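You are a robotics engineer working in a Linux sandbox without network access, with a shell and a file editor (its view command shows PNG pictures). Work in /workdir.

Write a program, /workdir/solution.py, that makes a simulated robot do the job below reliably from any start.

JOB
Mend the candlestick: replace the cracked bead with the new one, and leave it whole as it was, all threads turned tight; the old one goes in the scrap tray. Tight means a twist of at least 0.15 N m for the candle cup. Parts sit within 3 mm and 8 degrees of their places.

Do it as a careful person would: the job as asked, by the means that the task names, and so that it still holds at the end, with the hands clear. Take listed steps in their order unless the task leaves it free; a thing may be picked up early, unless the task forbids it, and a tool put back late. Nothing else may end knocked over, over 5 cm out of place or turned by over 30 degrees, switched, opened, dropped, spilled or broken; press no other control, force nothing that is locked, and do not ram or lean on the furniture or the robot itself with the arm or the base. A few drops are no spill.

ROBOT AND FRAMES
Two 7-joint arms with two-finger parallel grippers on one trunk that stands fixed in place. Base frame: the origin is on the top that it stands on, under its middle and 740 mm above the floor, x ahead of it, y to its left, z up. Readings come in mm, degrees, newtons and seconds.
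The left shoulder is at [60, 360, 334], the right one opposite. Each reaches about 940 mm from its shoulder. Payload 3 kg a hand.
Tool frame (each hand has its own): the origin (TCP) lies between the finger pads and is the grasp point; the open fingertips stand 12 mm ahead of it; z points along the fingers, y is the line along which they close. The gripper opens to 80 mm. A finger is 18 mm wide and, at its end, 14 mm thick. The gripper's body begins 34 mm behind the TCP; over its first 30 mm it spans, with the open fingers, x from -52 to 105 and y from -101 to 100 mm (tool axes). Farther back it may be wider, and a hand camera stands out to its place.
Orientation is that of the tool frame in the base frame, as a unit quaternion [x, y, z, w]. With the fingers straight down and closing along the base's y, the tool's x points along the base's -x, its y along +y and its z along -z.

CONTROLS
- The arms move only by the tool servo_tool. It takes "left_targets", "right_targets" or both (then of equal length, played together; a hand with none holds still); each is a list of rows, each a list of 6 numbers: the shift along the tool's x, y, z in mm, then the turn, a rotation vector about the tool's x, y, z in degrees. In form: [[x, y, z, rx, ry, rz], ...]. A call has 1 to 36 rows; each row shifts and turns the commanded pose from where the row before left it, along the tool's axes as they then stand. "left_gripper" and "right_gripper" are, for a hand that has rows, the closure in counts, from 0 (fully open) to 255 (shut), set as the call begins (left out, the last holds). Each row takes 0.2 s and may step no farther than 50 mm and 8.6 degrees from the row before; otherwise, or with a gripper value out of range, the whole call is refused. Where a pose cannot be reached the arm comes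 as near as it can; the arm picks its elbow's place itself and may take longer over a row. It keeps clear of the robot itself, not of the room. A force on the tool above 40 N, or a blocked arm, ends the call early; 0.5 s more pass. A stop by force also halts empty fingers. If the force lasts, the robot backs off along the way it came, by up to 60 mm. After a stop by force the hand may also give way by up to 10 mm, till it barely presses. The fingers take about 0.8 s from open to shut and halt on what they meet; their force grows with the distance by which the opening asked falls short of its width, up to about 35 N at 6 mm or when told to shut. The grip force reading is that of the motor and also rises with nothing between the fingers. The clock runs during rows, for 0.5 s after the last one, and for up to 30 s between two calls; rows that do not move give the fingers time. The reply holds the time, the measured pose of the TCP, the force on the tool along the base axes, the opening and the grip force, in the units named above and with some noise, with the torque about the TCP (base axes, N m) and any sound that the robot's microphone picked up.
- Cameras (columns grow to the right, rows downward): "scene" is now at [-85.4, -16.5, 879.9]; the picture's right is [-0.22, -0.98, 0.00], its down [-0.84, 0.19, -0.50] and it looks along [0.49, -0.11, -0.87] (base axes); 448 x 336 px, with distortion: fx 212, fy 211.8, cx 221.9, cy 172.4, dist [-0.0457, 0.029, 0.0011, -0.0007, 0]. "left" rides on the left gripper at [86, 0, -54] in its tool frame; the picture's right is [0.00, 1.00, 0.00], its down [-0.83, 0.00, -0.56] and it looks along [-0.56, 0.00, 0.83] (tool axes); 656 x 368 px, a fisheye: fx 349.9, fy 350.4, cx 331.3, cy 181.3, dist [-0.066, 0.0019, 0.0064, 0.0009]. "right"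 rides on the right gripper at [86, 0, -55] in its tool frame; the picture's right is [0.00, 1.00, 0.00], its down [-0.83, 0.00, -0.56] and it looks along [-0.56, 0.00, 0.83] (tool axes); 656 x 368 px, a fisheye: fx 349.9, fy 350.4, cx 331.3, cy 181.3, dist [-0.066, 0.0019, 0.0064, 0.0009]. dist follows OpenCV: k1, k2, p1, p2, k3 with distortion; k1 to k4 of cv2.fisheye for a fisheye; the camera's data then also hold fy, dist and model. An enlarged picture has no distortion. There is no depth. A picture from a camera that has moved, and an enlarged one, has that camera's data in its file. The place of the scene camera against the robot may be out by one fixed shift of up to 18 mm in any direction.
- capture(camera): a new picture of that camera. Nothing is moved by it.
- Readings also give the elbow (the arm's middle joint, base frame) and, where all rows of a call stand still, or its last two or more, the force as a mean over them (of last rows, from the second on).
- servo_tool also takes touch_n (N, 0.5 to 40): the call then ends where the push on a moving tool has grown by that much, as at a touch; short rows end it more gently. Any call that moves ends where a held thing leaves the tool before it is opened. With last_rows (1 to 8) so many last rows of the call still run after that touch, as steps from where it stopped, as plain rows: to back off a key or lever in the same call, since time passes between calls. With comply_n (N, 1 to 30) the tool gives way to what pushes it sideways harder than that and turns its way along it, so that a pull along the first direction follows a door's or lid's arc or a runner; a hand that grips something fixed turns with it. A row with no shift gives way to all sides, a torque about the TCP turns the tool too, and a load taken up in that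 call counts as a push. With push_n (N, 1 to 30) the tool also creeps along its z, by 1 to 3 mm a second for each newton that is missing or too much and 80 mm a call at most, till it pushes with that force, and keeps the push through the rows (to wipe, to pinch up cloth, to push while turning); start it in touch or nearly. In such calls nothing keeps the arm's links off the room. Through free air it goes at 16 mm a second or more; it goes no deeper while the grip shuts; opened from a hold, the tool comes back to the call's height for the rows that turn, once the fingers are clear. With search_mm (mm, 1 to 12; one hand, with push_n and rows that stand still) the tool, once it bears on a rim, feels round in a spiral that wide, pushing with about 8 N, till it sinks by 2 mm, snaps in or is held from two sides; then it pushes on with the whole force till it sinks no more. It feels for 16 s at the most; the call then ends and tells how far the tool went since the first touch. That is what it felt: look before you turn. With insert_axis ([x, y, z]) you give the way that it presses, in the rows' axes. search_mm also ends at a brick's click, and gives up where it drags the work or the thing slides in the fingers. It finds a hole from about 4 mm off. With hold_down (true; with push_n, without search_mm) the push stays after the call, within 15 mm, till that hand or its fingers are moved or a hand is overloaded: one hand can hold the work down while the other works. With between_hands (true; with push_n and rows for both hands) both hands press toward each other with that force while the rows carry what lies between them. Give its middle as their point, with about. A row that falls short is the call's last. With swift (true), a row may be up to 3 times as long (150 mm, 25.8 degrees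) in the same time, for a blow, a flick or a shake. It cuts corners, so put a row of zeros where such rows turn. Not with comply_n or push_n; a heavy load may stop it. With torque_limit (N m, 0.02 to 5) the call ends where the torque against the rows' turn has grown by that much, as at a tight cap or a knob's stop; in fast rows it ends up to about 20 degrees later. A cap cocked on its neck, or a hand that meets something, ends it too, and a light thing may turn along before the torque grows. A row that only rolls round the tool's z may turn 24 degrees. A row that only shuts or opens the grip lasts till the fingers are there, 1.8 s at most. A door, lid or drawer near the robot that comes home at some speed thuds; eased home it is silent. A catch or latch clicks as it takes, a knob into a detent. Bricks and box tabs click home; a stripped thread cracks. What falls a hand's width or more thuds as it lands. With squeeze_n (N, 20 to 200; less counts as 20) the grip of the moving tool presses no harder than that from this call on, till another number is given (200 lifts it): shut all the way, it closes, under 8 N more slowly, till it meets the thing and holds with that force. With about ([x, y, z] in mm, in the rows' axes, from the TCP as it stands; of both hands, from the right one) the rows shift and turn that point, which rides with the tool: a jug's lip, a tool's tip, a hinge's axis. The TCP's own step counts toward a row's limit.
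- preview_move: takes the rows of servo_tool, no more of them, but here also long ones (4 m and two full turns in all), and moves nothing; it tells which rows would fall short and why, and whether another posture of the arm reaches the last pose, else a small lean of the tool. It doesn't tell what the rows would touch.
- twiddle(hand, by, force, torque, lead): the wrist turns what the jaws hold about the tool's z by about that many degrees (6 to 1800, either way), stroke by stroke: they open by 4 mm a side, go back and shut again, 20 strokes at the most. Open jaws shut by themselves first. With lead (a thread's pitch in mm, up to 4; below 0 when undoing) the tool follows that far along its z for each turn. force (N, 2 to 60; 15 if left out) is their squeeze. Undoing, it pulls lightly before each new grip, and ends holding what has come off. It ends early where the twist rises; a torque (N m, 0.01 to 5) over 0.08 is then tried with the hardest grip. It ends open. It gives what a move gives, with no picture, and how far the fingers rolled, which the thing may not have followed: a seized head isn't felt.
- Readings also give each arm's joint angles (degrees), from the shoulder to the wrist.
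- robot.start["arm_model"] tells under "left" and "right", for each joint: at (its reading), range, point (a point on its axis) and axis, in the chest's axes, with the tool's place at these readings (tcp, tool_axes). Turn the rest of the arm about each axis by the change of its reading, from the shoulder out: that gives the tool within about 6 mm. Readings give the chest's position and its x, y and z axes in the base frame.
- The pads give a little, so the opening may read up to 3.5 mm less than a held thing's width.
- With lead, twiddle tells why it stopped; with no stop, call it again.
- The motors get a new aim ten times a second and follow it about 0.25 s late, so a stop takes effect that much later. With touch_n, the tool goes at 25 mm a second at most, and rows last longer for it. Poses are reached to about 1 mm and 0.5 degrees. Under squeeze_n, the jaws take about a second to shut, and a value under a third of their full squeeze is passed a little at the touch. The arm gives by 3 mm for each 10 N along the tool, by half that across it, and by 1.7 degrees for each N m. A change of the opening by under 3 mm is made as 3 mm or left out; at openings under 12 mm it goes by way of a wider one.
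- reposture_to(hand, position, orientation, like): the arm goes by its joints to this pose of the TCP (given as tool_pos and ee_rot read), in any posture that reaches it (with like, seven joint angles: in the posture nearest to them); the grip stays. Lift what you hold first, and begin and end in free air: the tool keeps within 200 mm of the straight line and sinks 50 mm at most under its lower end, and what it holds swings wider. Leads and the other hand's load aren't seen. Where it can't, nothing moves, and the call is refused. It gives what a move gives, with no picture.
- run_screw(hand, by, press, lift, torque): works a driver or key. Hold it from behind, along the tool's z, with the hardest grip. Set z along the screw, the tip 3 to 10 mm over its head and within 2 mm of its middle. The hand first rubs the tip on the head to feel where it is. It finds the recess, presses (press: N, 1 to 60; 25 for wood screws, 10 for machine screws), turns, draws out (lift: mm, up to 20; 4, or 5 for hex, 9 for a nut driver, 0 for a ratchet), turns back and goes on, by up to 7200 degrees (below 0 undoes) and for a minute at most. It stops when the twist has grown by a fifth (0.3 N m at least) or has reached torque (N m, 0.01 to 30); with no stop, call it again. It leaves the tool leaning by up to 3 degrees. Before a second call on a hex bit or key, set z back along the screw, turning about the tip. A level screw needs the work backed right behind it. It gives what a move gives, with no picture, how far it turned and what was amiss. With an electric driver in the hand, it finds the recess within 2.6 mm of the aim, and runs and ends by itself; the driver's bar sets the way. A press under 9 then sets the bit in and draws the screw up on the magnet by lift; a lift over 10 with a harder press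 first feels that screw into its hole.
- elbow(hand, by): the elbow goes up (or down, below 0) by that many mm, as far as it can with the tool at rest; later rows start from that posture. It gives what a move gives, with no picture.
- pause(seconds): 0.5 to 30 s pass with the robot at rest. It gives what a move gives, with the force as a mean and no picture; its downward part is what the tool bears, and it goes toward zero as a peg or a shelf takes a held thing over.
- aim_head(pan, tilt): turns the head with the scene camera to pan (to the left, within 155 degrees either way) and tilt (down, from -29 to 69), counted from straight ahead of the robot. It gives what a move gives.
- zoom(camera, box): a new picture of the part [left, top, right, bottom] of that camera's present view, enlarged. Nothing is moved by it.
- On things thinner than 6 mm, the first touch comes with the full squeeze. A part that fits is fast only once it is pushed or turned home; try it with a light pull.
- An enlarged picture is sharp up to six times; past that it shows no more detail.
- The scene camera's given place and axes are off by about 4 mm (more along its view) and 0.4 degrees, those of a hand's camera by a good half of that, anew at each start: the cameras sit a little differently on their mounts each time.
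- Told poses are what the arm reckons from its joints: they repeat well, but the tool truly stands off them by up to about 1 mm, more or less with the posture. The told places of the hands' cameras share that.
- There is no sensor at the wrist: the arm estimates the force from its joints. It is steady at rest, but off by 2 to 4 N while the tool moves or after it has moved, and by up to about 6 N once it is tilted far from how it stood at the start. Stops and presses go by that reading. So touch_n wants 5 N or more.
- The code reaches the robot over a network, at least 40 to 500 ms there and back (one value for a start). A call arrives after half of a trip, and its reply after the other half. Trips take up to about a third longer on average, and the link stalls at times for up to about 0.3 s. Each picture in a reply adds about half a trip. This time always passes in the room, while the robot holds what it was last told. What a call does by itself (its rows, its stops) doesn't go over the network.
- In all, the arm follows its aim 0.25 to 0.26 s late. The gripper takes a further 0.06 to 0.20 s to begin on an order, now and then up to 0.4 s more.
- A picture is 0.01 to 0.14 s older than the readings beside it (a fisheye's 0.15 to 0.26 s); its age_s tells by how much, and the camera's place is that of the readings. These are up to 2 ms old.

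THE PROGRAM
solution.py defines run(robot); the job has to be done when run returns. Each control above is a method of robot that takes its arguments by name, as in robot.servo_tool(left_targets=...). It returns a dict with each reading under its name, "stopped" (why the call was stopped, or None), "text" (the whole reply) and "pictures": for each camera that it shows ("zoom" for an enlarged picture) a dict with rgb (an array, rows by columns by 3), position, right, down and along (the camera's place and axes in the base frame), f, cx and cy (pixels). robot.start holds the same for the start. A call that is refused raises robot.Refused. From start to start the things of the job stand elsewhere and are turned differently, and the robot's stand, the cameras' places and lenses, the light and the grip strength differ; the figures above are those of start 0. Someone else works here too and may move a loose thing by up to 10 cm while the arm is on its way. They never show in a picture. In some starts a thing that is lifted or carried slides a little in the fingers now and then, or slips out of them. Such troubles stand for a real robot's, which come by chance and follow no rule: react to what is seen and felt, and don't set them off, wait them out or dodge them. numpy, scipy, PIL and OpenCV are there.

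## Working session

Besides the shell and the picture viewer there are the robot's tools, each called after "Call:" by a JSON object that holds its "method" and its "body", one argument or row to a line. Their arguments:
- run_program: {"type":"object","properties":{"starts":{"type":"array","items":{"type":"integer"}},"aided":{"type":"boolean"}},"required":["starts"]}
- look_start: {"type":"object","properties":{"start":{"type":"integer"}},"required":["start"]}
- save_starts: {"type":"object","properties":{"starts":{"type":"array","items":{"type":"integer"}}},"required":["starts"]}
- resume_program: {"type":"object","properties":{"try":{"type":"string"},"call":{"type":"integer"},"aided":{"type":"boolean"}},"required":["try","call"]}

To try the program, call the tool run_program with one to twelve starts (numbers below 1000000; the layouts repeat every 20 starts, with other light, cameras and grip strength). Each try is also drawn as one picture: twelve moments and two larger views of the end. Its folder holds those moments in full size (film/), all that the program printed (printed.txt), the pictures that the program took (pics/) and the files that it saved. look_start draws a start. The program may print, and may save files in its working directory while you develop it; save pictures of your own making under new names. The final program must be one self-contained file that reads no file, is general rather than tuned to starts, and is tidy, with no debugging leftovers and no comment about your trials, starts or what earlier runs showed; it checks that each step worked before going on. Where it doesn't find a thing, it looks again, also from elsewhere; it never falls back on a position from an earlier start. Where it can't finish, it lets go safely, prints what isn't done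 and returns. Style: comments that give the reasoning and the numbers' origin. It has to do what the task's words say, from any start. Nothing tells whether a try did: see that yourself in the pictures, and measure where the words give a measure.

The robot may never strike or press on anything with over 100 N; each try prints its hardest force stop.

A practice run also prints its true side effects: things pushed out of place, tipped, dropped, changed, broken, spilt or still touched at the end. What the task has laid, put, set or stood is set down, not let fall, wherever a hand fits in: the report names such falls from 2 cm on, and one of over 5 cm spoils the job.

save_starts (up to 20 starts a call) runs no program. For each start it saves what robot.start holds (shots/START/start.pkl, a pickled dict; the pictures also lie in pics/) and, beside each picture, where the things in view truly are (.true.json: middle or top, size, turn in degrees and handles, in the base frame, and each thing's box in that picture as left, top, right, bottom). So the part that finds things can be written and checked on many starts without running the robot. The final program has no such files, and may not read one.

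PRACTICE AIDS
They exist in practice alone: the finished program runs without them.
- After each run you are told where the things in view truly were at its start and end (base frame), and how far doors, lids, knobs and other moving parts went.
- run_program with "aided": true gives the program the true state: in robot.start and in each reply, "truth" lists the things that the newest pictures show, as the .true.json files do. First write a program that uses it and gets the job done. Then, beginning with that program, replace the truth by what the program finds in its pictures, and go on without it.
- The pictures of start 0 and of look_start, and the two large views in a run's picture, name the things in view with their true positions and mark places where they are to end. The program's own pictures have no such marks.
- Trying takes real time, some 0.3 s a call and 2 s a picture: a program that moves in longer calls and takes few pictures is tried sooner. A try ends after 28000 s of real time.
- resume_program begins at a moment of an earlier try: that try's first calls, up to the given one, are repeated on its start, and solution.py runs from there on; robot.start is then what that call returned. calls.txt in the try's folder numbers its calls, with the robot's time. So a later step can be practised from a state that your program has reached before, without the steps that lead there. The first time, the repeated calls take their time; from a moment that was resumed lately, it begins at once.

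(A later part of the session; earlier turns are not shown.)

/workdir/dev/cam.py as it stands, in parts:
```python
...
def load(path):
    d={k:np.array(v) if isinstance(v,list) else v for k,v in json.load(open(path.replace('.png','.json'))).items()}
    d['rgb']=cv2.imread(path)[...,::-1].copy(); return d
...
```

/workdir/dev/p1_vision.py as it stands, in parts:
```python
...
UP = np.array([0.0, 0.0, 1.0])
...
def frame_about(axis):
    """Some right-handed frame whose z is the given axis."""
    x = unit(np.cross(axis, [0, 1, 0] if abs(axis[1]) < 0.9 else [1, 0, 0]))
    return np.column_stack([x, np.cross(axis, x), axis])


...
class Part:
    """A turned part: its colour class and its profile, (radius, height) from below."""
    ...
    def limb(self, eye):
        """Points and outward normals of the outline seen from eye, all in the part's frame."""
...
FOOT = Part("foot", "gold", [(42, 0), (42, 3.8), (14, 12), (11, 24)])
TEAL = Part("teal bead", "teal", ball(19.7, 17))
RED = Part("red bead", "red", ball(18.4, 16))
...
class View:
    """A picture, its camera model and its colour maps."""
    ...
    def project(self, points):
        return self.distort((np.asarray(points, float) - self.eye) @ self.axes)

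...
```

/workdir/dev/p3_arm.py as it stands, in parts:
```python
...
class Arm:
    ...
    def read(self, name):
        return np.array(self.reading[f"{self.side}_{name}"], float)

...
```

```bash
cd /workdir && for r in 003 005 006; do echo == $r; head -60 runs/${r}_start0/printed.txt | cut -c1-230; done; cat dev/e4.py | tail -25
```

```text
== 003
[{'name': 'candlestick foot', 'centre': [407.0, -84.0, 70.0], 'size': [84.0, 84.0, 139.0], 'yaw': 126.0, 'tilt': 0, 'foot_top_z': [0.0, 139.0]}, {'name': 'large teal bead', 'centre': [407.0, -84.0, 41.0], 'size': [42.0, 42.0, 34.0
5.92 times; it has an f, cx and cy of its own
{'position': array([-85.4, -16.5, 879.9]), 'right': array([-0.2164, -0.9763,  0.    ]), 'down': array([-0.845 ,  0.1873, -0.5009]), 'along': array([ 0.4891, -0.1084, -0.8655]), 'f': 1255.0, 'cx': 282.5, 'cy': 222.5, 'age_s': 0.046
time_s: 2.7
left_tool_pos: [661.4, 199.2, 304.2]
left_ee_rot: [0.0, 1.0, 0.0, -0.001]
left_wrist_force: [-0.2, -0.5, 0.6]
left_torque: [0.05, -0.03, 0.01]
left_gripper_width: 79.9
left_grip_force: 0.0
left_joint angles: [11.1, 14.2, 4.1, 104.0, -1.1, 61.9, 15.7]
left_elbow: [212.9, 323.9, 620.0]
right_tool_pos: [406.7, -83.9, 300.1]
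right_ee_rot: [-0.382, 0.924, 0.0, 0.001]
right_wrist_force: [0.2, -0.1, 0.3]
right_torque: [-0.01, 0.09, 0.09]
right_gripper_width: 79.9
right_grip_force: 0.1
right_joint angles: [21.4, -16.5, 16.6, 140.9, 5.6, 55.0, -10.7]
right_elbow: [39.0, -343.0, 659.1]
right joints allow a turn about the tool's z of: [160.0, -210.0]
chest position: [0.1, -0.1, 333.9]
chest axes: [[1.0, 0.0, 0.0], [0.0, 1.0, 0.0], [0.0, 0.0, 1.0]]
head pan, tilt: [-12.5, 59.9] []
taken
time_s: 4.5
left_tool_pos: [661.4, 199.1, 304.2]
left_ee_rot: [0.0, 1.0, 0.0, -0.001]
left_wrist_force: [0.3, -0.5, 1.8]
left_torque: [0.02, 0.01, -0.06]
left_gripper_width: 79.9
left_grip_force: 0.0
left_joint angles: [11.2, 14.2, 4.1, 104.0, -1.1, 61.8, 15.7]
left_elbow: [212.9, 323.9, 620.0]
right_tool_pos: [347.2, -143.9, 240.7]
right_ee_rot: [-0.385, 0.923, -0.001, 0.0]
right_wrist_force: [-0.3, 0.5, 0.2]
right_torque: [-0.04, 0.02, 0.0]
right_gripper_width: 79.9
right_grip_force: 0.1
right_joint angles: [23.1, -26.4, 14.8, 159.4, 8.9, 46.6, -15.0]
right_elbow: [-12.0, -368.2, 653.0]
right joints allow a turn about the tool's z of: [170.0, -250.0]
chest position: [0.1, -0.1, 333.9]
chest axes: [[1.0, 0.0, 0.0], [0.0, 1.0, 0.0], [0.0, 0.0, 1.0]]
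head pan, tilt: [-12.5, 59.9]
time_s: 6.5
left_tool_pos: [661.4, 199.1, 304.2]
left_ee_rot: [0.0, 1.0, 0.0, 0.0]
left_wrist_force: [-0.6, -0.2, 1.8]
left_torque: [0.0, -0.09, -0.06]
left_gripper_width: 79.9
left_grip_force: 0.0
left_joint angles: [11.2, 14.2, 4.1, 104.0, -1.1, 61.8, 15.7]
left_elbow: [212.9, 323.9, 620.0]
right_tool_pos: [321.5, -169.0, 110.2]
right_ee_rot: [-0.38, 0.925, 0.002, -0.001]
right_wrist_force: [-0.2, -0.2, 0.4]
right_torque: [0.01, -0.01, 0.08]
right_gripper_width: 79.9
== 005
time_s: 4.4 | tool_pos: [407.3, -83.8, 161.0] | ee_rot: [0.439, 0.898, -0.002, 0.0] | wrist_force: [-0.9, -1.3, 1.7] | torque: [0.14, -0.25, 0.07] | gripper_width: 79.9 | grip_force: 0.0 | joint angles: [30.6, 17.7, 21.5, 124.2, -
rest 6.5 [407.1, -83.8, 161.5] [-0.1, -0.9, 1.7] [0.14, -0.16, 0.04] 79.9 0.0 6.6 cand:[407.0, -84.0, 70.0],126.0,0 cand:[407.0, -84.0, 149.0],126.0,0 None ['left_mean force', 'right_mean force']
shut 9.2 [407.2, -83.8, 161.5] [-0.1, 0.4, 1.8] [0.06, -0.21, 0.03] 27.2 35.0 6.6 cand:[407.0, -84.0, 70.0],126.0,0 cand:[407.0, -84.0, 149.0],126.0,0 None ['left_mean force', 'right_mean force']
+3 10.1 [407.2, -83.8, 161.5] [-1.4, -0.7, 2.1] [0.13, -0.28, 0.18] 27.2 35.3 4.1 cand:[407.0, -84.0, 70.0],126.0,0 cand:[407.0, -84.0, 149.0],123.0,0 None []
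+3 11.1 [407.2, -83.8, 161.4] [-0.4, -0.6, 1.7] [-0.01, -0.26, 0.21] 27.2 35.4 1.3 cand:[407.0, -84.0, 70.0],126.0,0 cand:[407.0, -84.0, 149.0],120.0,0 None []
+3 12.1 [407.2, -83.8, 161.4] [0.1, -0.1, 1.5] [0.02, -0.29, 0.16] 27.2 35.3 -1.5 cand:[407.0, -84.0, 70.0],125.0,0 cand:[407.0, -84.0, 149.0],117.0,0 None []
+3 13.1 [407.2, -83.9, 161.4] [0.2, 0.0, 1.0] [0.05, -0.19, 0.19] 27.2 34.9 -4.5 cand:[407.0, -84.0, 70.0],123.0,0 cand:[407.0, -84.0, 149.0],114.0,0 None []
+3 14.1 [407.3, -83.7, 161.4] [-1.1, -0.2, 2.3] [0.13, -0.3, 0.09] 27.2 35.1 -7.3 cand:[407.0, -84.0, 70.0],122.0,0 cand:[407.0, -84.0, 149.0],111.0,0 None []
push 16.0 [407.6, -84.1, 161.5] [-3.7, 4.8, 19.7] [0.24, -0.01, 0.02] 27.2 35.0 -7.4 cand:[407.0, -84.0, 70.0],122.0,0 cand:[407.0, -84.0, 149.0],111.0,0 None ['left_mean force', 'right_mean force']
+3p 17.0 [408.9, -84.2, 161.5] [-0.8, 2.5, 18.0] [0.36, 0.06, 0.04] 27.2 34.7 -9.8 cand:[408.0, -84.0, 70.0],120.0,0 cand:[408.0, -84.0, 149.0],108.0,0 None []
+3p 18.0 [409.3, -84.7, 161.4] [1.1, 4.8, 20.1] [0.06, 0.2, 0.06] 27.3 35.1 -12.7 cand:[409.0, -85.0, 70.0],119.0,0 cand:[409.0, -85.0, 149.0],105.0,0 None []
+3p 19.1 [409.8, -85.3, 161.0] [2.0, 1.5, 19.0] [0.03, -0.14, 0.07] 27.3 35.6 -15.4 cand:[410.0, -85.0, 70.0],117.0,0 cand:[410.0, -85.0, 149.0],103.0,0 None []
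+3p 20.1 [409.8, -85.3, 161.0] [1.2, -0.2, 18.1] [0.21, -0.14, 0.1] 27.3 35.1 -18.1 cand:[410.0, -85.0, 70.0],117.0,0 cand:[410.0, -85.0, 149.0],100.0,0 None []
+3p 21.1 [409.8, -85.4, 161.0] [1.4, 1.5, 21.1] [0.12, -0.02, 0.16] 27.3 35.3 -21.0 cand:[410.0, -85.0, 70.0],117.0,0 cand:[410.0, -85.0, 149.0],97.0,0 None []
time_s: 21.1
left_tool_pos: [409.8, -85.4, 161.0]
left_ee_rot: [0.651, 0.759, -0.003, 0.005]
left_wrist_force: [1.4, 1.5, 21.1]
left_torque: [0.12, -0.02, 0.16]
left_gripper_width: 27.3
left_grip_force: 35.3
left_joint angles: [26.1, 18.6, 25.9, 124.0, -12.3, 39.2, -21.0]
left_elbow: [197.9, 252.1, 609.9]
right_tool_pos: [627.9, -305.0, 365.2]
right_ee_rot: [0.0, 1.0, 0.0, 0.0]
right_wrist_force: [0.0, 0.2, 0.1]
right_torque: [-0.01, 0.02, 0.01]
right_gripper_width: 79.9
right_grip_force: 0.1
right_joint angles: [3.7, 2.6, 1.9, 110.3, -0.1, 67.1, 5.6]
right_elbow: [157.1, -351.0, 645.9]
left joints allow a turn about the tool's z of: [220.0, -150.0]
chest position: [-0.0, -0.1, 333.9]
chest axes: [[1.0, 0.0, 0.0003], [0.0, 1.0, -0.0001], [-0.0003, 0.0001, 1.0]]
head pan, tilt: [-12.5, 59.9]
-4p 22.0 [409.8, -85.3, 160.9] [0.9, 1.3, 19.5] [0.16, -0.23, -0.11] 27.3 35.0 -17.9 cand:[410.0, -85.0, 70.0],117.0,0 cand:[410.0, -85.0, 149.0],100.0,0 None []
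-4p 23.0 [409.8, -85.4, 160.8] [1.6, 2.3, 20.2] [0.02, -0.22, -0.07] 27.2 34.9 -14.2 cand:[410.0, -85.0, 70.0],117.0,0 cand:[410.0, -85.0, 149.0],103.0,0 None []
-4p 24.1 [409.8, -85.4, 160.7] [1.6, 0.4, 20.4] [0.1, -0.09, -0.08] 27.2 35.5 -10.4 cand:[410.0, -85.0, 70.0],117.0,0 cand:[410.0, -85.0, 149.0],107.0,0 None []
-4p 25.1 [409.8, -85.4, 160.7] [1.0, 2.1, 20.9] [-0.05, -0.09, -0.02] 27.2 35.3 -6.5 cand:[410.0, -85.0, 70.0],117.0,0 cand:[410.0, -86.0, 149.0],111.0,0 None []
-4p 26.1 [409.8, -85.4, 160.7] [3.2, 1.8, 20.3] [0.14, 0.1, -0.01] 27.2 35.1 -2.9 cand:[410.0, -85.0, 70.0],117.0,0 cand:[410.0, -86.0, 149.0],115.0,0 None []
-4p 27.1 [409.8, -85.4, 160.7] [0.7, 0.6, 21.2] [0.11, -0.09, -0.04] 27.2 34.7 1.2 cand:[410.0, -86.0, 70.0],117.0,0 cand:[410.0, -86.0, 149.0],119.0,0 None []
-4p 28.1 [409.8, -85.3, 160.7] [2.2, 0.8, 18.7] [0.02, 0.05, -0.07] 27.2 34.9 4.8 cand:[409.0, -86.0, 70.0],117.0,0 cand:[409.0, -86.0, 149.0],123.0,0 None []
-4p 29.0 [409.8, -85.3, 160.6] [0.7, -0.8, 20.5] [0.47, -0.12, -0.11] 27.2 34.9 8.6 cand:[409.0, -86.0, 70.0],117.0,0 cand:[409.0, -86.0, 149.0],127.0,0 None []
-4p 29.9 [409.8, -85.3, 160.6] [1.6, -1.1, 19.8] [0.5, 0.01, -0.05] 27.2 34.9 12.8 cand:[409.0, -86.0, 70.0],117.0,0 cand:[409.0, -86.0, 149.0],131.0,0 None []
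-4p 30.9 [409.8, -85.3, 160.6] [3.5, 2.4, 20.4] [0.11, 0.12, 0.04] 27.2 34.6 16.6 cand:[409.0, -86.0, 70.0],117.0,0 cand:[409.0, -86.0, 149.0],135.0,0 None []
-4p 31.9 [409.8, -85.3, 160.6] [2.0, -0.1, 21.1] [0.35, 0.02, 0.01] 27.2 35.3 20.2 cand:[409.0, -86.0, 70.0],117.0,0 cand:[409.0, -86.0, 149.0],139.0,0 None []
-4p 32.9 [409.8, -85.2, 160.6] [0.9, -0.1, 17.9] [0.29, -0.21, 0.05] 27.2 34.9 24.2 cand:[409.0, -86.0, 70.0],117.0,0 cand:[409.0, -86.0, 149.0],143.0,0 None []
-4p 33.9 [409.9, -85.2, 160.6] [1.8, 0.6, 20.0] [0.35, -0.11, 0.17] 27.2 35.3 27.9 cand:[409.0, -86.0, 70.0],117.0,0 cand:[409.0, -86.0, 149.0],147.0,0 None []
-4p 34.8 [409.9, -85.2, 160.6] [1.2, 0.7, 20.6] [0.21, -0.15, 0.08] 27.2 35.1 31.8 cand:[409.0, -86.0, 70.0],117.0,0 cand:[409.0, -86.0, 149.0],151.0,0 None []
== 006
rest 10.9 [408.2, -83.7, 161.4] [0.1, -1.9, 1.0] [0.18, -0.22, 0.11] foot [407.0, -84.0] 126.0 t0 cup z149.0 126.0 rel 0.0  
shut 12.5 [407.9, -83.5, 161.3] [-1.7, 0.0, 1.0] [0.21, -0.24, 0.09] foot [407.0, -84.0] 126.0 t0 cup z149.0 126.0 rel 0.0  
push 14.5 [408.7, -84.1, 159.6] [-6.7, 7.7, 26.7] [0.26, -0.01, 0.05] foot [408.0, -85.0] 126.0 t0 cup z149.0 126.0 rel 0.0  
+6p 15.6 [409.1, -84.0, 159.4] [-5.5, 7.1, 26.5] [0.36, 0.1, -0.02] foot [408.0, -84.0] 125.0 t0 cup z149.0 120.0 rel -5.0  
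+6p 16.8 [410.5, -83.7, 158.7] [-1.6, 8.2, 25.8] [0.42, 0.2, -0.06] foot [410.0, -84.0] 122.0 t0 cup z149.0 114.0 rel -8.0  
+6p 17.9 [411.3, -84.3, 158.8] [-1.2, 4.2, 28.6] [0.59, 0.25, 0.15] foot [411.0, -85.0] 121.0 t0 cup z149.0 109.0 rel -12.0  
+6p 19.1 [411.3, -84.4, 158.8] [-0.4, 5.4, 27.8] [0.37, 0.15, 0.3] foot [411.0, -85.0] 121.0 t0 cup z149.0 103.0 rel -18.0  
+6p 20.3 [411.4, -84.6, 158.7] [-1.7, 3.9, 29.1] [0.71, 0.11, 0.34] foot [411.0, -85.0] 120.0 t0 cup z149.0 97.0 rel -23.0  
+6p 21.4 [411.3, -85.7, 158.6] [0.2, 2.4, 26.5] [0.56, 0.37, 0.42] foot [411.0, -86.0] 119.0 t0 cup z149.0 91.0 rel -28.0  
+6p 22.6 [411.3, -85.8, 158.6] [-1.3, 2.5, 28.7] [0.58, 0.2, 0.49] foot [411.0, -86.0] 118.0 t0 cup z149.0 86.0 rel -32.0  
+6p 23.7 [410.6, -86.6, 158.6] [-2.0, -0.8, 28.1] [0.65, 0.15, 0.46] foot [410.0, -87.0] 116.0 t0 cup z149.0 80.0 rel -36.0  
+6p 24.9 [410.0, -86.6, 158.6] [-3.2, 1.3, 27.5] [0.43, 0.04, 0.47] foot [409.0, -87.0] 113.0 t0 cup z149.0 74.0 rel -39.0  
+6p 26.1 [410.2, -86.3, 158.6] [-1.7, 0.0, 25.7] [0.67, 0.21, 0.58] foot [410.0, -87.0] 109.0 t0 cup z149.0 69.0 rel -40.0  
+6p 27.3 [410.5, -86.4, 158.6] [-2.5, 0.2, 29.1] [0.48, 0.09, 0.43] foot [410.0, -87.0] 104.0 t0 cup z149.0 64.0 rel -40.0  
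+6p 28.4 [410.4, -87.0, 158.6] [-1.2, -0.9, 28.5] [0.19, 0.18, 0.46] foot [410.0, -87.0] 100.0 t0 cup z149.0 58.0 rel -42.0  
+6p 29.6 [410.5, -86.6, 158.6] [-1.8, -1.3, 28.7] [0.44, 0.14, 0.58] foot [410.0, -87.0] 96.0 t0 cup z149.0 53.0 rel -43.0  
+6p 30.8 [410.6, -87.1, 158.6] [-0.5, 1.3, 28.9] [0.17, 0.08, 0.67] foot [410.0, -87.0] 92.0 t0 cup z149.0 48.0 rel -44.0  
+6p 31.9 [410.1, -87.1, 158.5] [1.3, -3.2, 26.7] [0.3, 0.29, 0.58] foot [410.0, -87.0] 88.0 t0 cup z149.0 43.0 rel -45.0  
+6p 33.1 [409.6, -87.2, 158.5] [-3.7, -0.7, 28.8] [0.3, 0.16, 0.64] foot [409.0, -87.0] 84.0 t0 cup z149.0 39.0 rel -45.0  
+6p 34.3 [410.1, -86.8, 158.5] [-3.6, 0.3, 29.2] [0.21, 0.2, 0.62] foot [410.0, -87.0] 80.0 t0 cup z149.0 34.0 rel -46.0  
+6p 35.5 [410.0, -86.8, 158.5] [-4.7, -0.2, 28.3] [0.23, 0.14, 0.52] foot [410.0, -87.0] 77.0 t0 cup z149.0 31.0 rel -46.0  
+6p 36.6 [410.3, -87.1, 158.5] [1.0, -0.7, 26.4] [0.29, 0.37, 0.49] foot [410.0, -88.0] 72.0 t0 cup z149.0 26.0 rel -46.0  
+6p 37.8 [410.3, -87.3, 158.5] [-2.7, 0.5, 29.2] [0.18, 0.31, 0.51] foot [410.0, -88.0] 68.0 t0 cup z149.0 21.0 rel -47.0  
open 39.6 [411.1, -86.8, 158.4] [-0.6, -0.9, 0.9] [0.22, -0.18, -0.06] foot [411.0, -87.0] 68.0 t0 cup z149.0 21.0 rel -47.0  
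def st(rep):
    T=truth(rep)
    f,c=T['candlestick foot'],T['candle cup']
    return f"foot {f['centre'][:2]} {f['yaw']} t{f['tilt']} cup z{c['centre'][2]} {c['yaw']} rel {(c['yaw']-f['yaw']+180)%360-180}"
def run(robot):
    b=Bot(robot)
    T=truth(robot.start)
    c=np.array(T['candlestick foot']['centre']); c[2]=0
    yaw=np.degrees(np.arctan2(c[1]-360,c[0]-60))
    b.go('left',c+[0,0,230],down(yaw+90))
    r=b.go('left',c+[0,0,161],down(yaw+90),step=15)
    r=b.go('right',c+[130,-130,260],tilted(135,50))
    robot.capture(camera='right')
    Z=[0]*6
    def show(tag,r):
        print(tag,r['time_s'],r['left_tool_pos'],r['left_wrist_force'],r['left_torque'],st(r),r['stopped'] or '',r.get('sound',''))
    show('rest',robot.pause(seconds=1))
    r=robot.servo_tool(left_targets=[Z],left_gripper=255); show('shut',r)
    r=robot.servo_tool(left_targets=[Z]*6,push_n=28); show('push',r)
    for i in range(20):
        r=robot.servo_tool(left_targets=[[0,0,0,0,0,3]]*2,push_n=28); show('+6p',r)
    r=robot.servo_tool(left_targets=[Z],left_gripper=0); show('open',r)
```

```bash
cd /workdir && cat dev/t1.py | head -30; grep -rl "preview" runs/*/calls.txt; ls runs/011_start2/pics | grep png | tr '\n' ' '; grep -n capture runs/011_start2/calls.txt | tr '\n' ' '
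```

```text
import sys,time; sys.path.insert(0,'/workdir/dev')
from p1_vision import *
from cam import load
def draw(v,items,S=2):
    im=cv2.resize(v.picture['rgb'][...,::-1],None,fx=S,fy=S,interpolation=cv2.INTER_CUBIC)
    for part,c,a in items:
        F=frame_about(a); l,n=part.limb((v.eye-c)@F); uv=v.project(c+l@F.T)
        for p in uv: cv2.circle(im,tuple(np.round((p+.5)*S-.5).astype(int)),0,(255,0,255),-1)
    return im
if __name__=='__main__':
    vs=[View(load(f'/workdir/runs/{f}.png')) for f in ['008_start0/pics/074_left','008_start0/pics/100_left','008_start0/pics/096_left','008_start0/pics/081_left','008_start0/pics/088_left','008_start0/pics/085_left']]
    print([v.wood for v in vs])
    c0=np.array([407,-84,0.])
    def scene(x):
        c=c0+[x[0],x[1],0]; o=[]
        for v in vs:
            v.remount(x[2:8]); o+=[(v,FOOT,c,UP),(v,TEAL,c+41*UP,UP),(v,RED,c+90*UP,UP)]
        return o
    t=time.time(); x,sh=fit_outlines(scene,np.array([20,20,3,3,3,.3,.3,.3])); print(time.time()-t,x.round(2),np.round(sh,2))
    for v in vs:
        v.remount(x[2:8])
        for part,z in [(FOOT,0),(TEAL,41),(RED,90)]:
            y,s=fit_outlines(lambda y:[(v,part,c0+[x[0]+y[0],x[1]+y[1],z+y[2]],UP)],np.array([10,10,10])); print(part.name,y.round(2),np.round(s,2),end=' | ')
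        print()
    c=c0+[x[0],x[1],0]
    cv2.imwrite('/workdir/pics/m.png',np.hstack([draw(v,[(FOOT,c,UP),(TEAL,c+41*UP,UP),(RED,c+90*UP,UP)],3)[:,3*220:3*440] for v in vs[:3]]))
000_left.png 000_right.png 000_scene.png 001_scene.png 002_zoom.png 006_left.png 008_left.png 010_left.png 012_left.png 015_left.png 017_left.png 019_left.png 029_left.png 039_left.png 047_left.png 057_left.png 067_left.png 077_left.png 087_left.png 100_left.png 109_left.png 116_left.png 119_left.png 127_left.png 134_left.png 136_left.png 141_left.png 143_left.png 149_left.png 151_left.png 153_left.png 160_left.png 162_left.png 169_left.png 171_left.png 173_left.png 178_left.png 180_left.png 185_left.png 187_left.png 189_left.png 197_left.png 199_left.png 208_left.png 217_left.png 226_left.png 233_left.png 242_left.png 249_left.png 258_left.png 267_left.png 284_left.png 302_left.png 320_left.png 338_left.png 354_left.png 372_left.png 390_left.png 408_left.png 1:1 0.1 s capture 5:5 7.5 s capture 7:7 8.7 s capture 9:9 9.9 s capture 11:11 12.2 s capture 13:13 14.4 s capture 15:15 16.0 s capture 17:17 17.6 s capture 25:25 30.9 s capture 33:33 43.3 s capture 39:39 53.5 s capture 47:47 66.4 s capture 55:55 78.5 s capture 63:63 90.7 s capture 71:71 102.9 s capture 81:81 117.9 s capture 89:89 129.3 s capture 95:95 139.3 s capture 97:97 140.6 s capture 104:104 148.9 s capture 110:110 159.3 s capture 112:112 162.2 s capture 116:116 168.3 s capture 118:118 171.4 s capture 123:123 179.1 s capture 125:125 182.3 s capture 127:127 184.0 s capture 133:133 193.8 s capture 135:135 195.2 s capture 141:141 203.8 s capture 143:143 205.7 s capture 145:145 207.3 s capture 149:149 214.0 s capture 151:151 215.3 s capture 156:156 220.7 s capture 158:158 222.6 s capture 160:160 224.2 s capture 167:167 234.7 s capture 169:169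 235.9 s capture 177:177 248.8 s capture 185:185 261.4 s capture 193:193 273.7 s capture 199:199 284.1 s capture 207:207 296.7 s capture 214:214 308.0 s capture 222:222 320.4 s capture 230:230 331.8 s capture 246:246 352.5 s capture 263:263 371.4 s capture 280:280 390.3 s capture 297:297 408.9 s capture 313:313 426.4 s capture 330:330 445.2 s capture 347:347 464.2 s capture 364:364 483.1 s capture 
```

```bash
cd /workdir && cat > dev/sheet.py <<'E'
import sys,cv2,numpy as np
# sheet.py out run pic1 pic2 ... [--crop x0,y0,x1,y1] [--cols n] [--scale s]
a=sys.argv[1:]; crop=None; cols=2; scale=1
def opt(n):
    global a
    if n in a:
        i=a.index(n); v=a[i+1]; a=a[:i]+a[i+2:]; return v
c=opt('--crop'); crop=c and list(map(int,c.split(','))); cols=int(opt('--cols') or 2); scale=float(opt('--scale') or 1)
out,run=a[:2]; ims=[]
for n in a[2:]:
    if '_start' in n: run=n; continue
    im=cv2.imread(f'/workdir/runs/{run}/pics/{n if "_" in n else n+"_left"}.png')
    if crop: im=im[crop[1]:crop[3],crop[0]:crop[2]]
    im=cv2.resize(im,None,fx=scale,fy=scale,interpolation=cv2.INTER_CUBIC); cv2.putText(im,n,(3,14),0,.5,(255,255,255)); ims.append(im)
h=max(i.shape[0] for i in ims); w=max(i.shape[1] for i in ims)
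ims=[cv2.copyMakeBorder(i,0,h-i.shape[0],0,w-i.shape[1],0) for i in ims]
while len(ims)%cols: ims.append(0*ims[0])
cv2.imwrite(out,np.vstack([np.hstack(ims[i:i+cols]) for i in range(0,len(ims),cols)]))
E
python3 dev/sheet.py /tmp/a.png 011_start2 149 151 153 160 162 169 171 173 185 187 189 197 --crop 220,60,440,368 --cols 6 --scale 1.3
```

```text
(no output)
```

View /tmp/a.png

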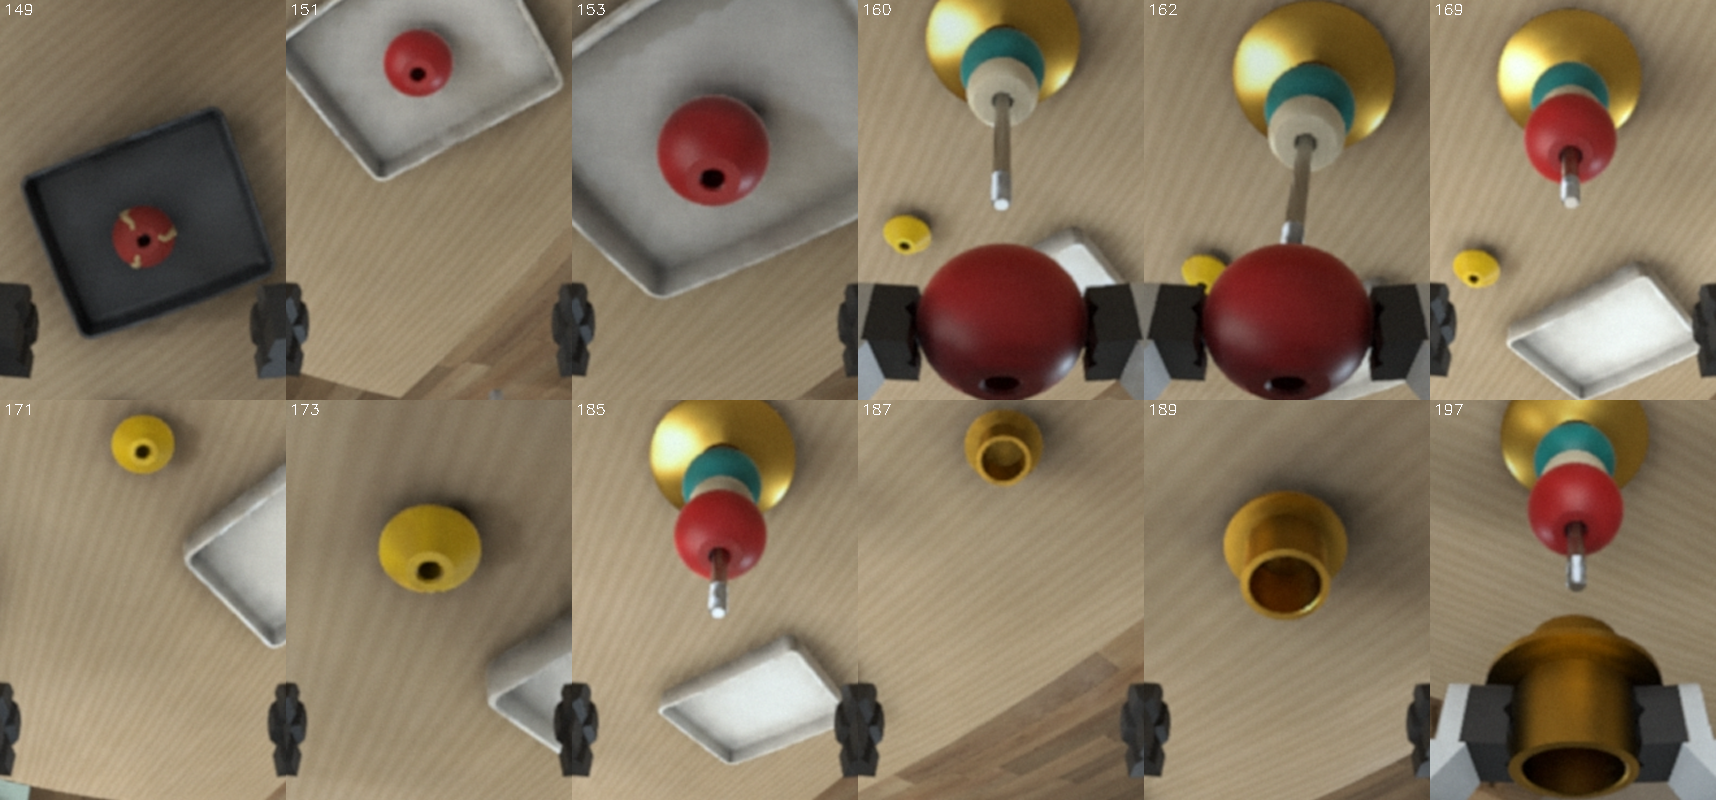

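```bash
cd /workdir && ls runs/011_start0/pics | grep png | tr '\n' ' '; python3 dev/sheet.py /tmp/a.png 011_start2 109 116 119 127 178 180 --crop 220,0,440,368 --cols 6 --scale 1.3
```

```text
000_left.png 000_right.png 000_scene.png 001_scene.png 002_zoom.png 006_left.png 008_left.png 010_left.png 013_left.png 015_left.png 017_left.png 020_left.png 030_left.png 040_left.png 048_left.png 059_left.png 069_left.png 079_left.png 089_left.png 101_left.png 110_left.png 117_left.png 119_left.png 127_left.png 134_left.png 137_left.png 145_left.png 147_left.png 153_left.png 155_left.png 157_left.png 165_left.png 167_left.png 175_left.png 177_left.png 179_left.png 184_left.png 186_left.png 192_left.png 194_left.png 196_left.png 204_left.png 206_left.png 215_left.png 223_left.png 232_left.png 241_left.png 250_left.png 259_left.png 267_left.png 276_left.png 284_left.png 302_left.png 320_left.png 338_left.png 356_left.png 374_left.png 392_left.png 408_left.png 
```

View /tmp/a.png

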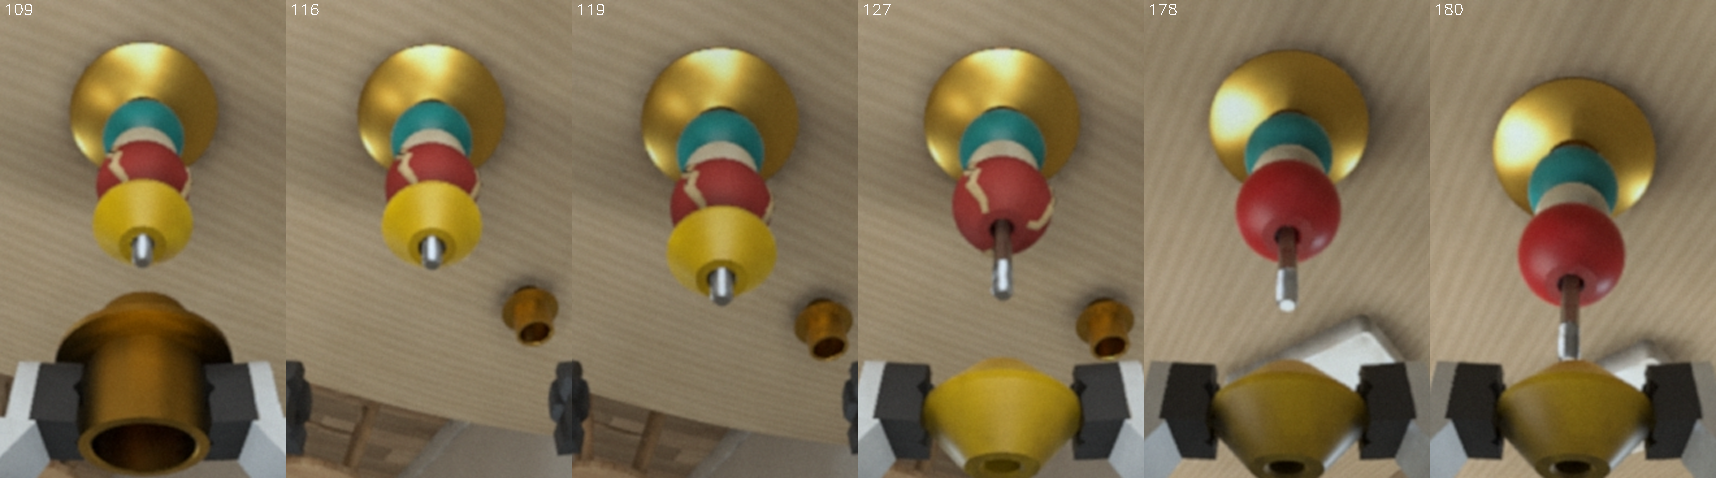

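```bash
cd /workdir && ls runs/011_start3/pics | grep png | tr '\n' ' '; grep -n capture runs/011_start3/calls.txt | tr '\n' ' '; cat runs/011_start3/pics/165_left.json 2>/dev/null | head -30; ls runs/011_start3
```

```text
000_left.png 000_right.png 000_scene.png 001_scene.png 002_zoom.png 006_left.png 008_left.png 010_left.png 013_left.png 015_left.png 018_left.png 029_left.png 038_left.png 048_left.png 058_left.png 069_left.png 079_left.png 089_left.png 102_left.png 111_left.png 118_left.png 121_left.png 129_left.png 136_left.png 138_left.png 145_left.png 148_left.png 153_left.png 156_left.png 158_left.png 166_left.png 168_left.png 172_left.png 174_left.png 177_left.png 180_left.png 187_left.png 190_left.png 192_left.png 200_left.png 202_left.png 209_left.png 212_left.png 214_left.png 1:1 0.3 s capture 5:5 8.4 s capture 7:7 10.3 s capture 9:9 13.1 s capture 11:11 16.1 s capture 13:13 18.4 s capture 15:15 20.5 s capture 23:23 36.5 s capture 30:30 49.9 s capture 38:38 63.9 s capture 46:46 78.5 s capture 54:54 93.3 s capture 62:62 108.0 s capture 70:70 122.4 s capture 80:80 140.4 s capture 88:88 153.9 s capture 94:94 166.0 s capture 96:96 167.9 s capture 103:103 178.9 s capture 109:109 191.2 s capture 111:111 194.6 s capture 117:117 204.7 s capture 119:119 209.2 s capture 124:124 218.0 s capture 126:126 222.5 s capture 128:128 224.7 s capture 135:135 238.1 s capture 137:137 240.1 s capture 141:141 245.0 s capture 143:143 246.9 s capture 146:146 250.4 s capture 148:148 252.2 s capture 155:155 263.9 s capture 157:157 266.4 s capture 159:159 268.7 s capture 166:166 280.6 s capture 168:168 282.6 s capture 175:175 293.3 s capture 177:177 295.8 s capture 179:179 298.0 s capture calls.txt
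film
film.png
log.txt
pics
printed.txt
solution.py
```

```bash
cd /workdir && cat > dev/old.py <<'E'
import sys,re,glob,os; sys.path.insert(0,'/workdir/dev')
from cam import load
exec(open('/workdir/dev/p1_vision.py').read()+open('/workdir/dev/p2_find.py').read())
def draw(v,items,S=2):
    im=cv2.resize(v.picture['rgb'][...,::-1],None,fx=S,fy=S,interpolation=cv2.INTER_CUBIC)
    for part,c,a in items:
        F=frame_about(a); l,n=part.limb((v.eye-c)@F); uv=v.project(c+l@F.T)
        for p in uv: cv2.circle(im,tuple(np.round((p+.5)*S-.5).astype(int)),0,(255,0,255),-1)
    return im
def shots(run):
    d=f'/workdir/runs/{run}/'
    calls=[int(l.split()[0]) for l in open(d+'calls.txt') if l.split()[-1] in('capture','zoom')]
    pics=[p for p in sorted(glob.glob(d+'pics/*.png')) if not os.path.basename(p).startswith('000')]
    L={}
    for l in open(d+'log.txt'): L.setdefault(int(l.split()[0]),[]).append(l)
    mount=np.array([l for ls in L.values() for l in ls if ' mount ' in l][0].split('[')[1].split(']')[0].split()[:6],float)
    wood=View(load([p for p in pics if 'left' in p][0])).wood
    out=[]
    for n,p in zip(calls,pics):
        if 'left' in p and n in L:
            T={k:np.array(eval(c),float) for k,c in re.findall(r'([FCYKN])(\[[^\]]*\])',L[n][0].split('||')[1])}
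            out.append((n,p,T,L[n]))
    return out,mount,wood
E
cat > /tmp/x.py <<'E'
exec(open('/workdir/dev/old.py').read())
S,m,w=shots('011_start3'); ims=[]
ROD=Part('rod','x',[(3,70),(3,139)])
for n,p,T,L in S:
    if any(' held red' in l for l in L) and n>130:
        v=View(load(p),w,m); st=np.array([l for l in L if 'stick True' in l][0].split('[')[1].split(']')[0].split(),float)
        h=np.array([l for l in L if ' held' in l][0].split('[')[1].split(']')[0].split(),float)
        pic=v.picture; A=np.column_stack([pic[k] for k in('right','down','along')])
        Rc=np.array([[0,1,0],[-.829,0,-.559],[-.559,0,.829]]).T; R=A@Rc.T; tcp=pic['position']-R@[86,0,-54]
        ims.append(draw(v,[(FOOT,st,UP),(TEAL,st+41*UP,UP),(ROD,st,UP),(RED,tcp+R@h,UP)],3)[:,3*240:3*420]); print(p,st,T['F'])
cv2.imwrite('/tmp/a.png',np.hstack(ims[::2]))
E
python3 /tmp/x.py
```

```text
/workdir/runs/011_start3/pics/166_left.png [233.14 -51.07   0.  ] [233. -50.  70.]
/workdir/runs/011_start3/pics/168_left.png [233.47 -51.23   0.  ] [233. -50.  70.]
/workdir/runs/011_start3/pics/172_left.png [233.39 -51.11   0.  ] [233. -50.  70.]
/workdir/runs/011_start3/pics/174_left.png [233.56 -51.21   0.  ] [233. -50.  70.]
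/workdir/runs/011_start3/pics/177_left.png [233.61 -51.02   0.  ] [233. -50.  70.]
/workdir/runs/011_start3/pics/180_left.png [233.54 -50.92   0.  ] [233. -50.  70.]
```

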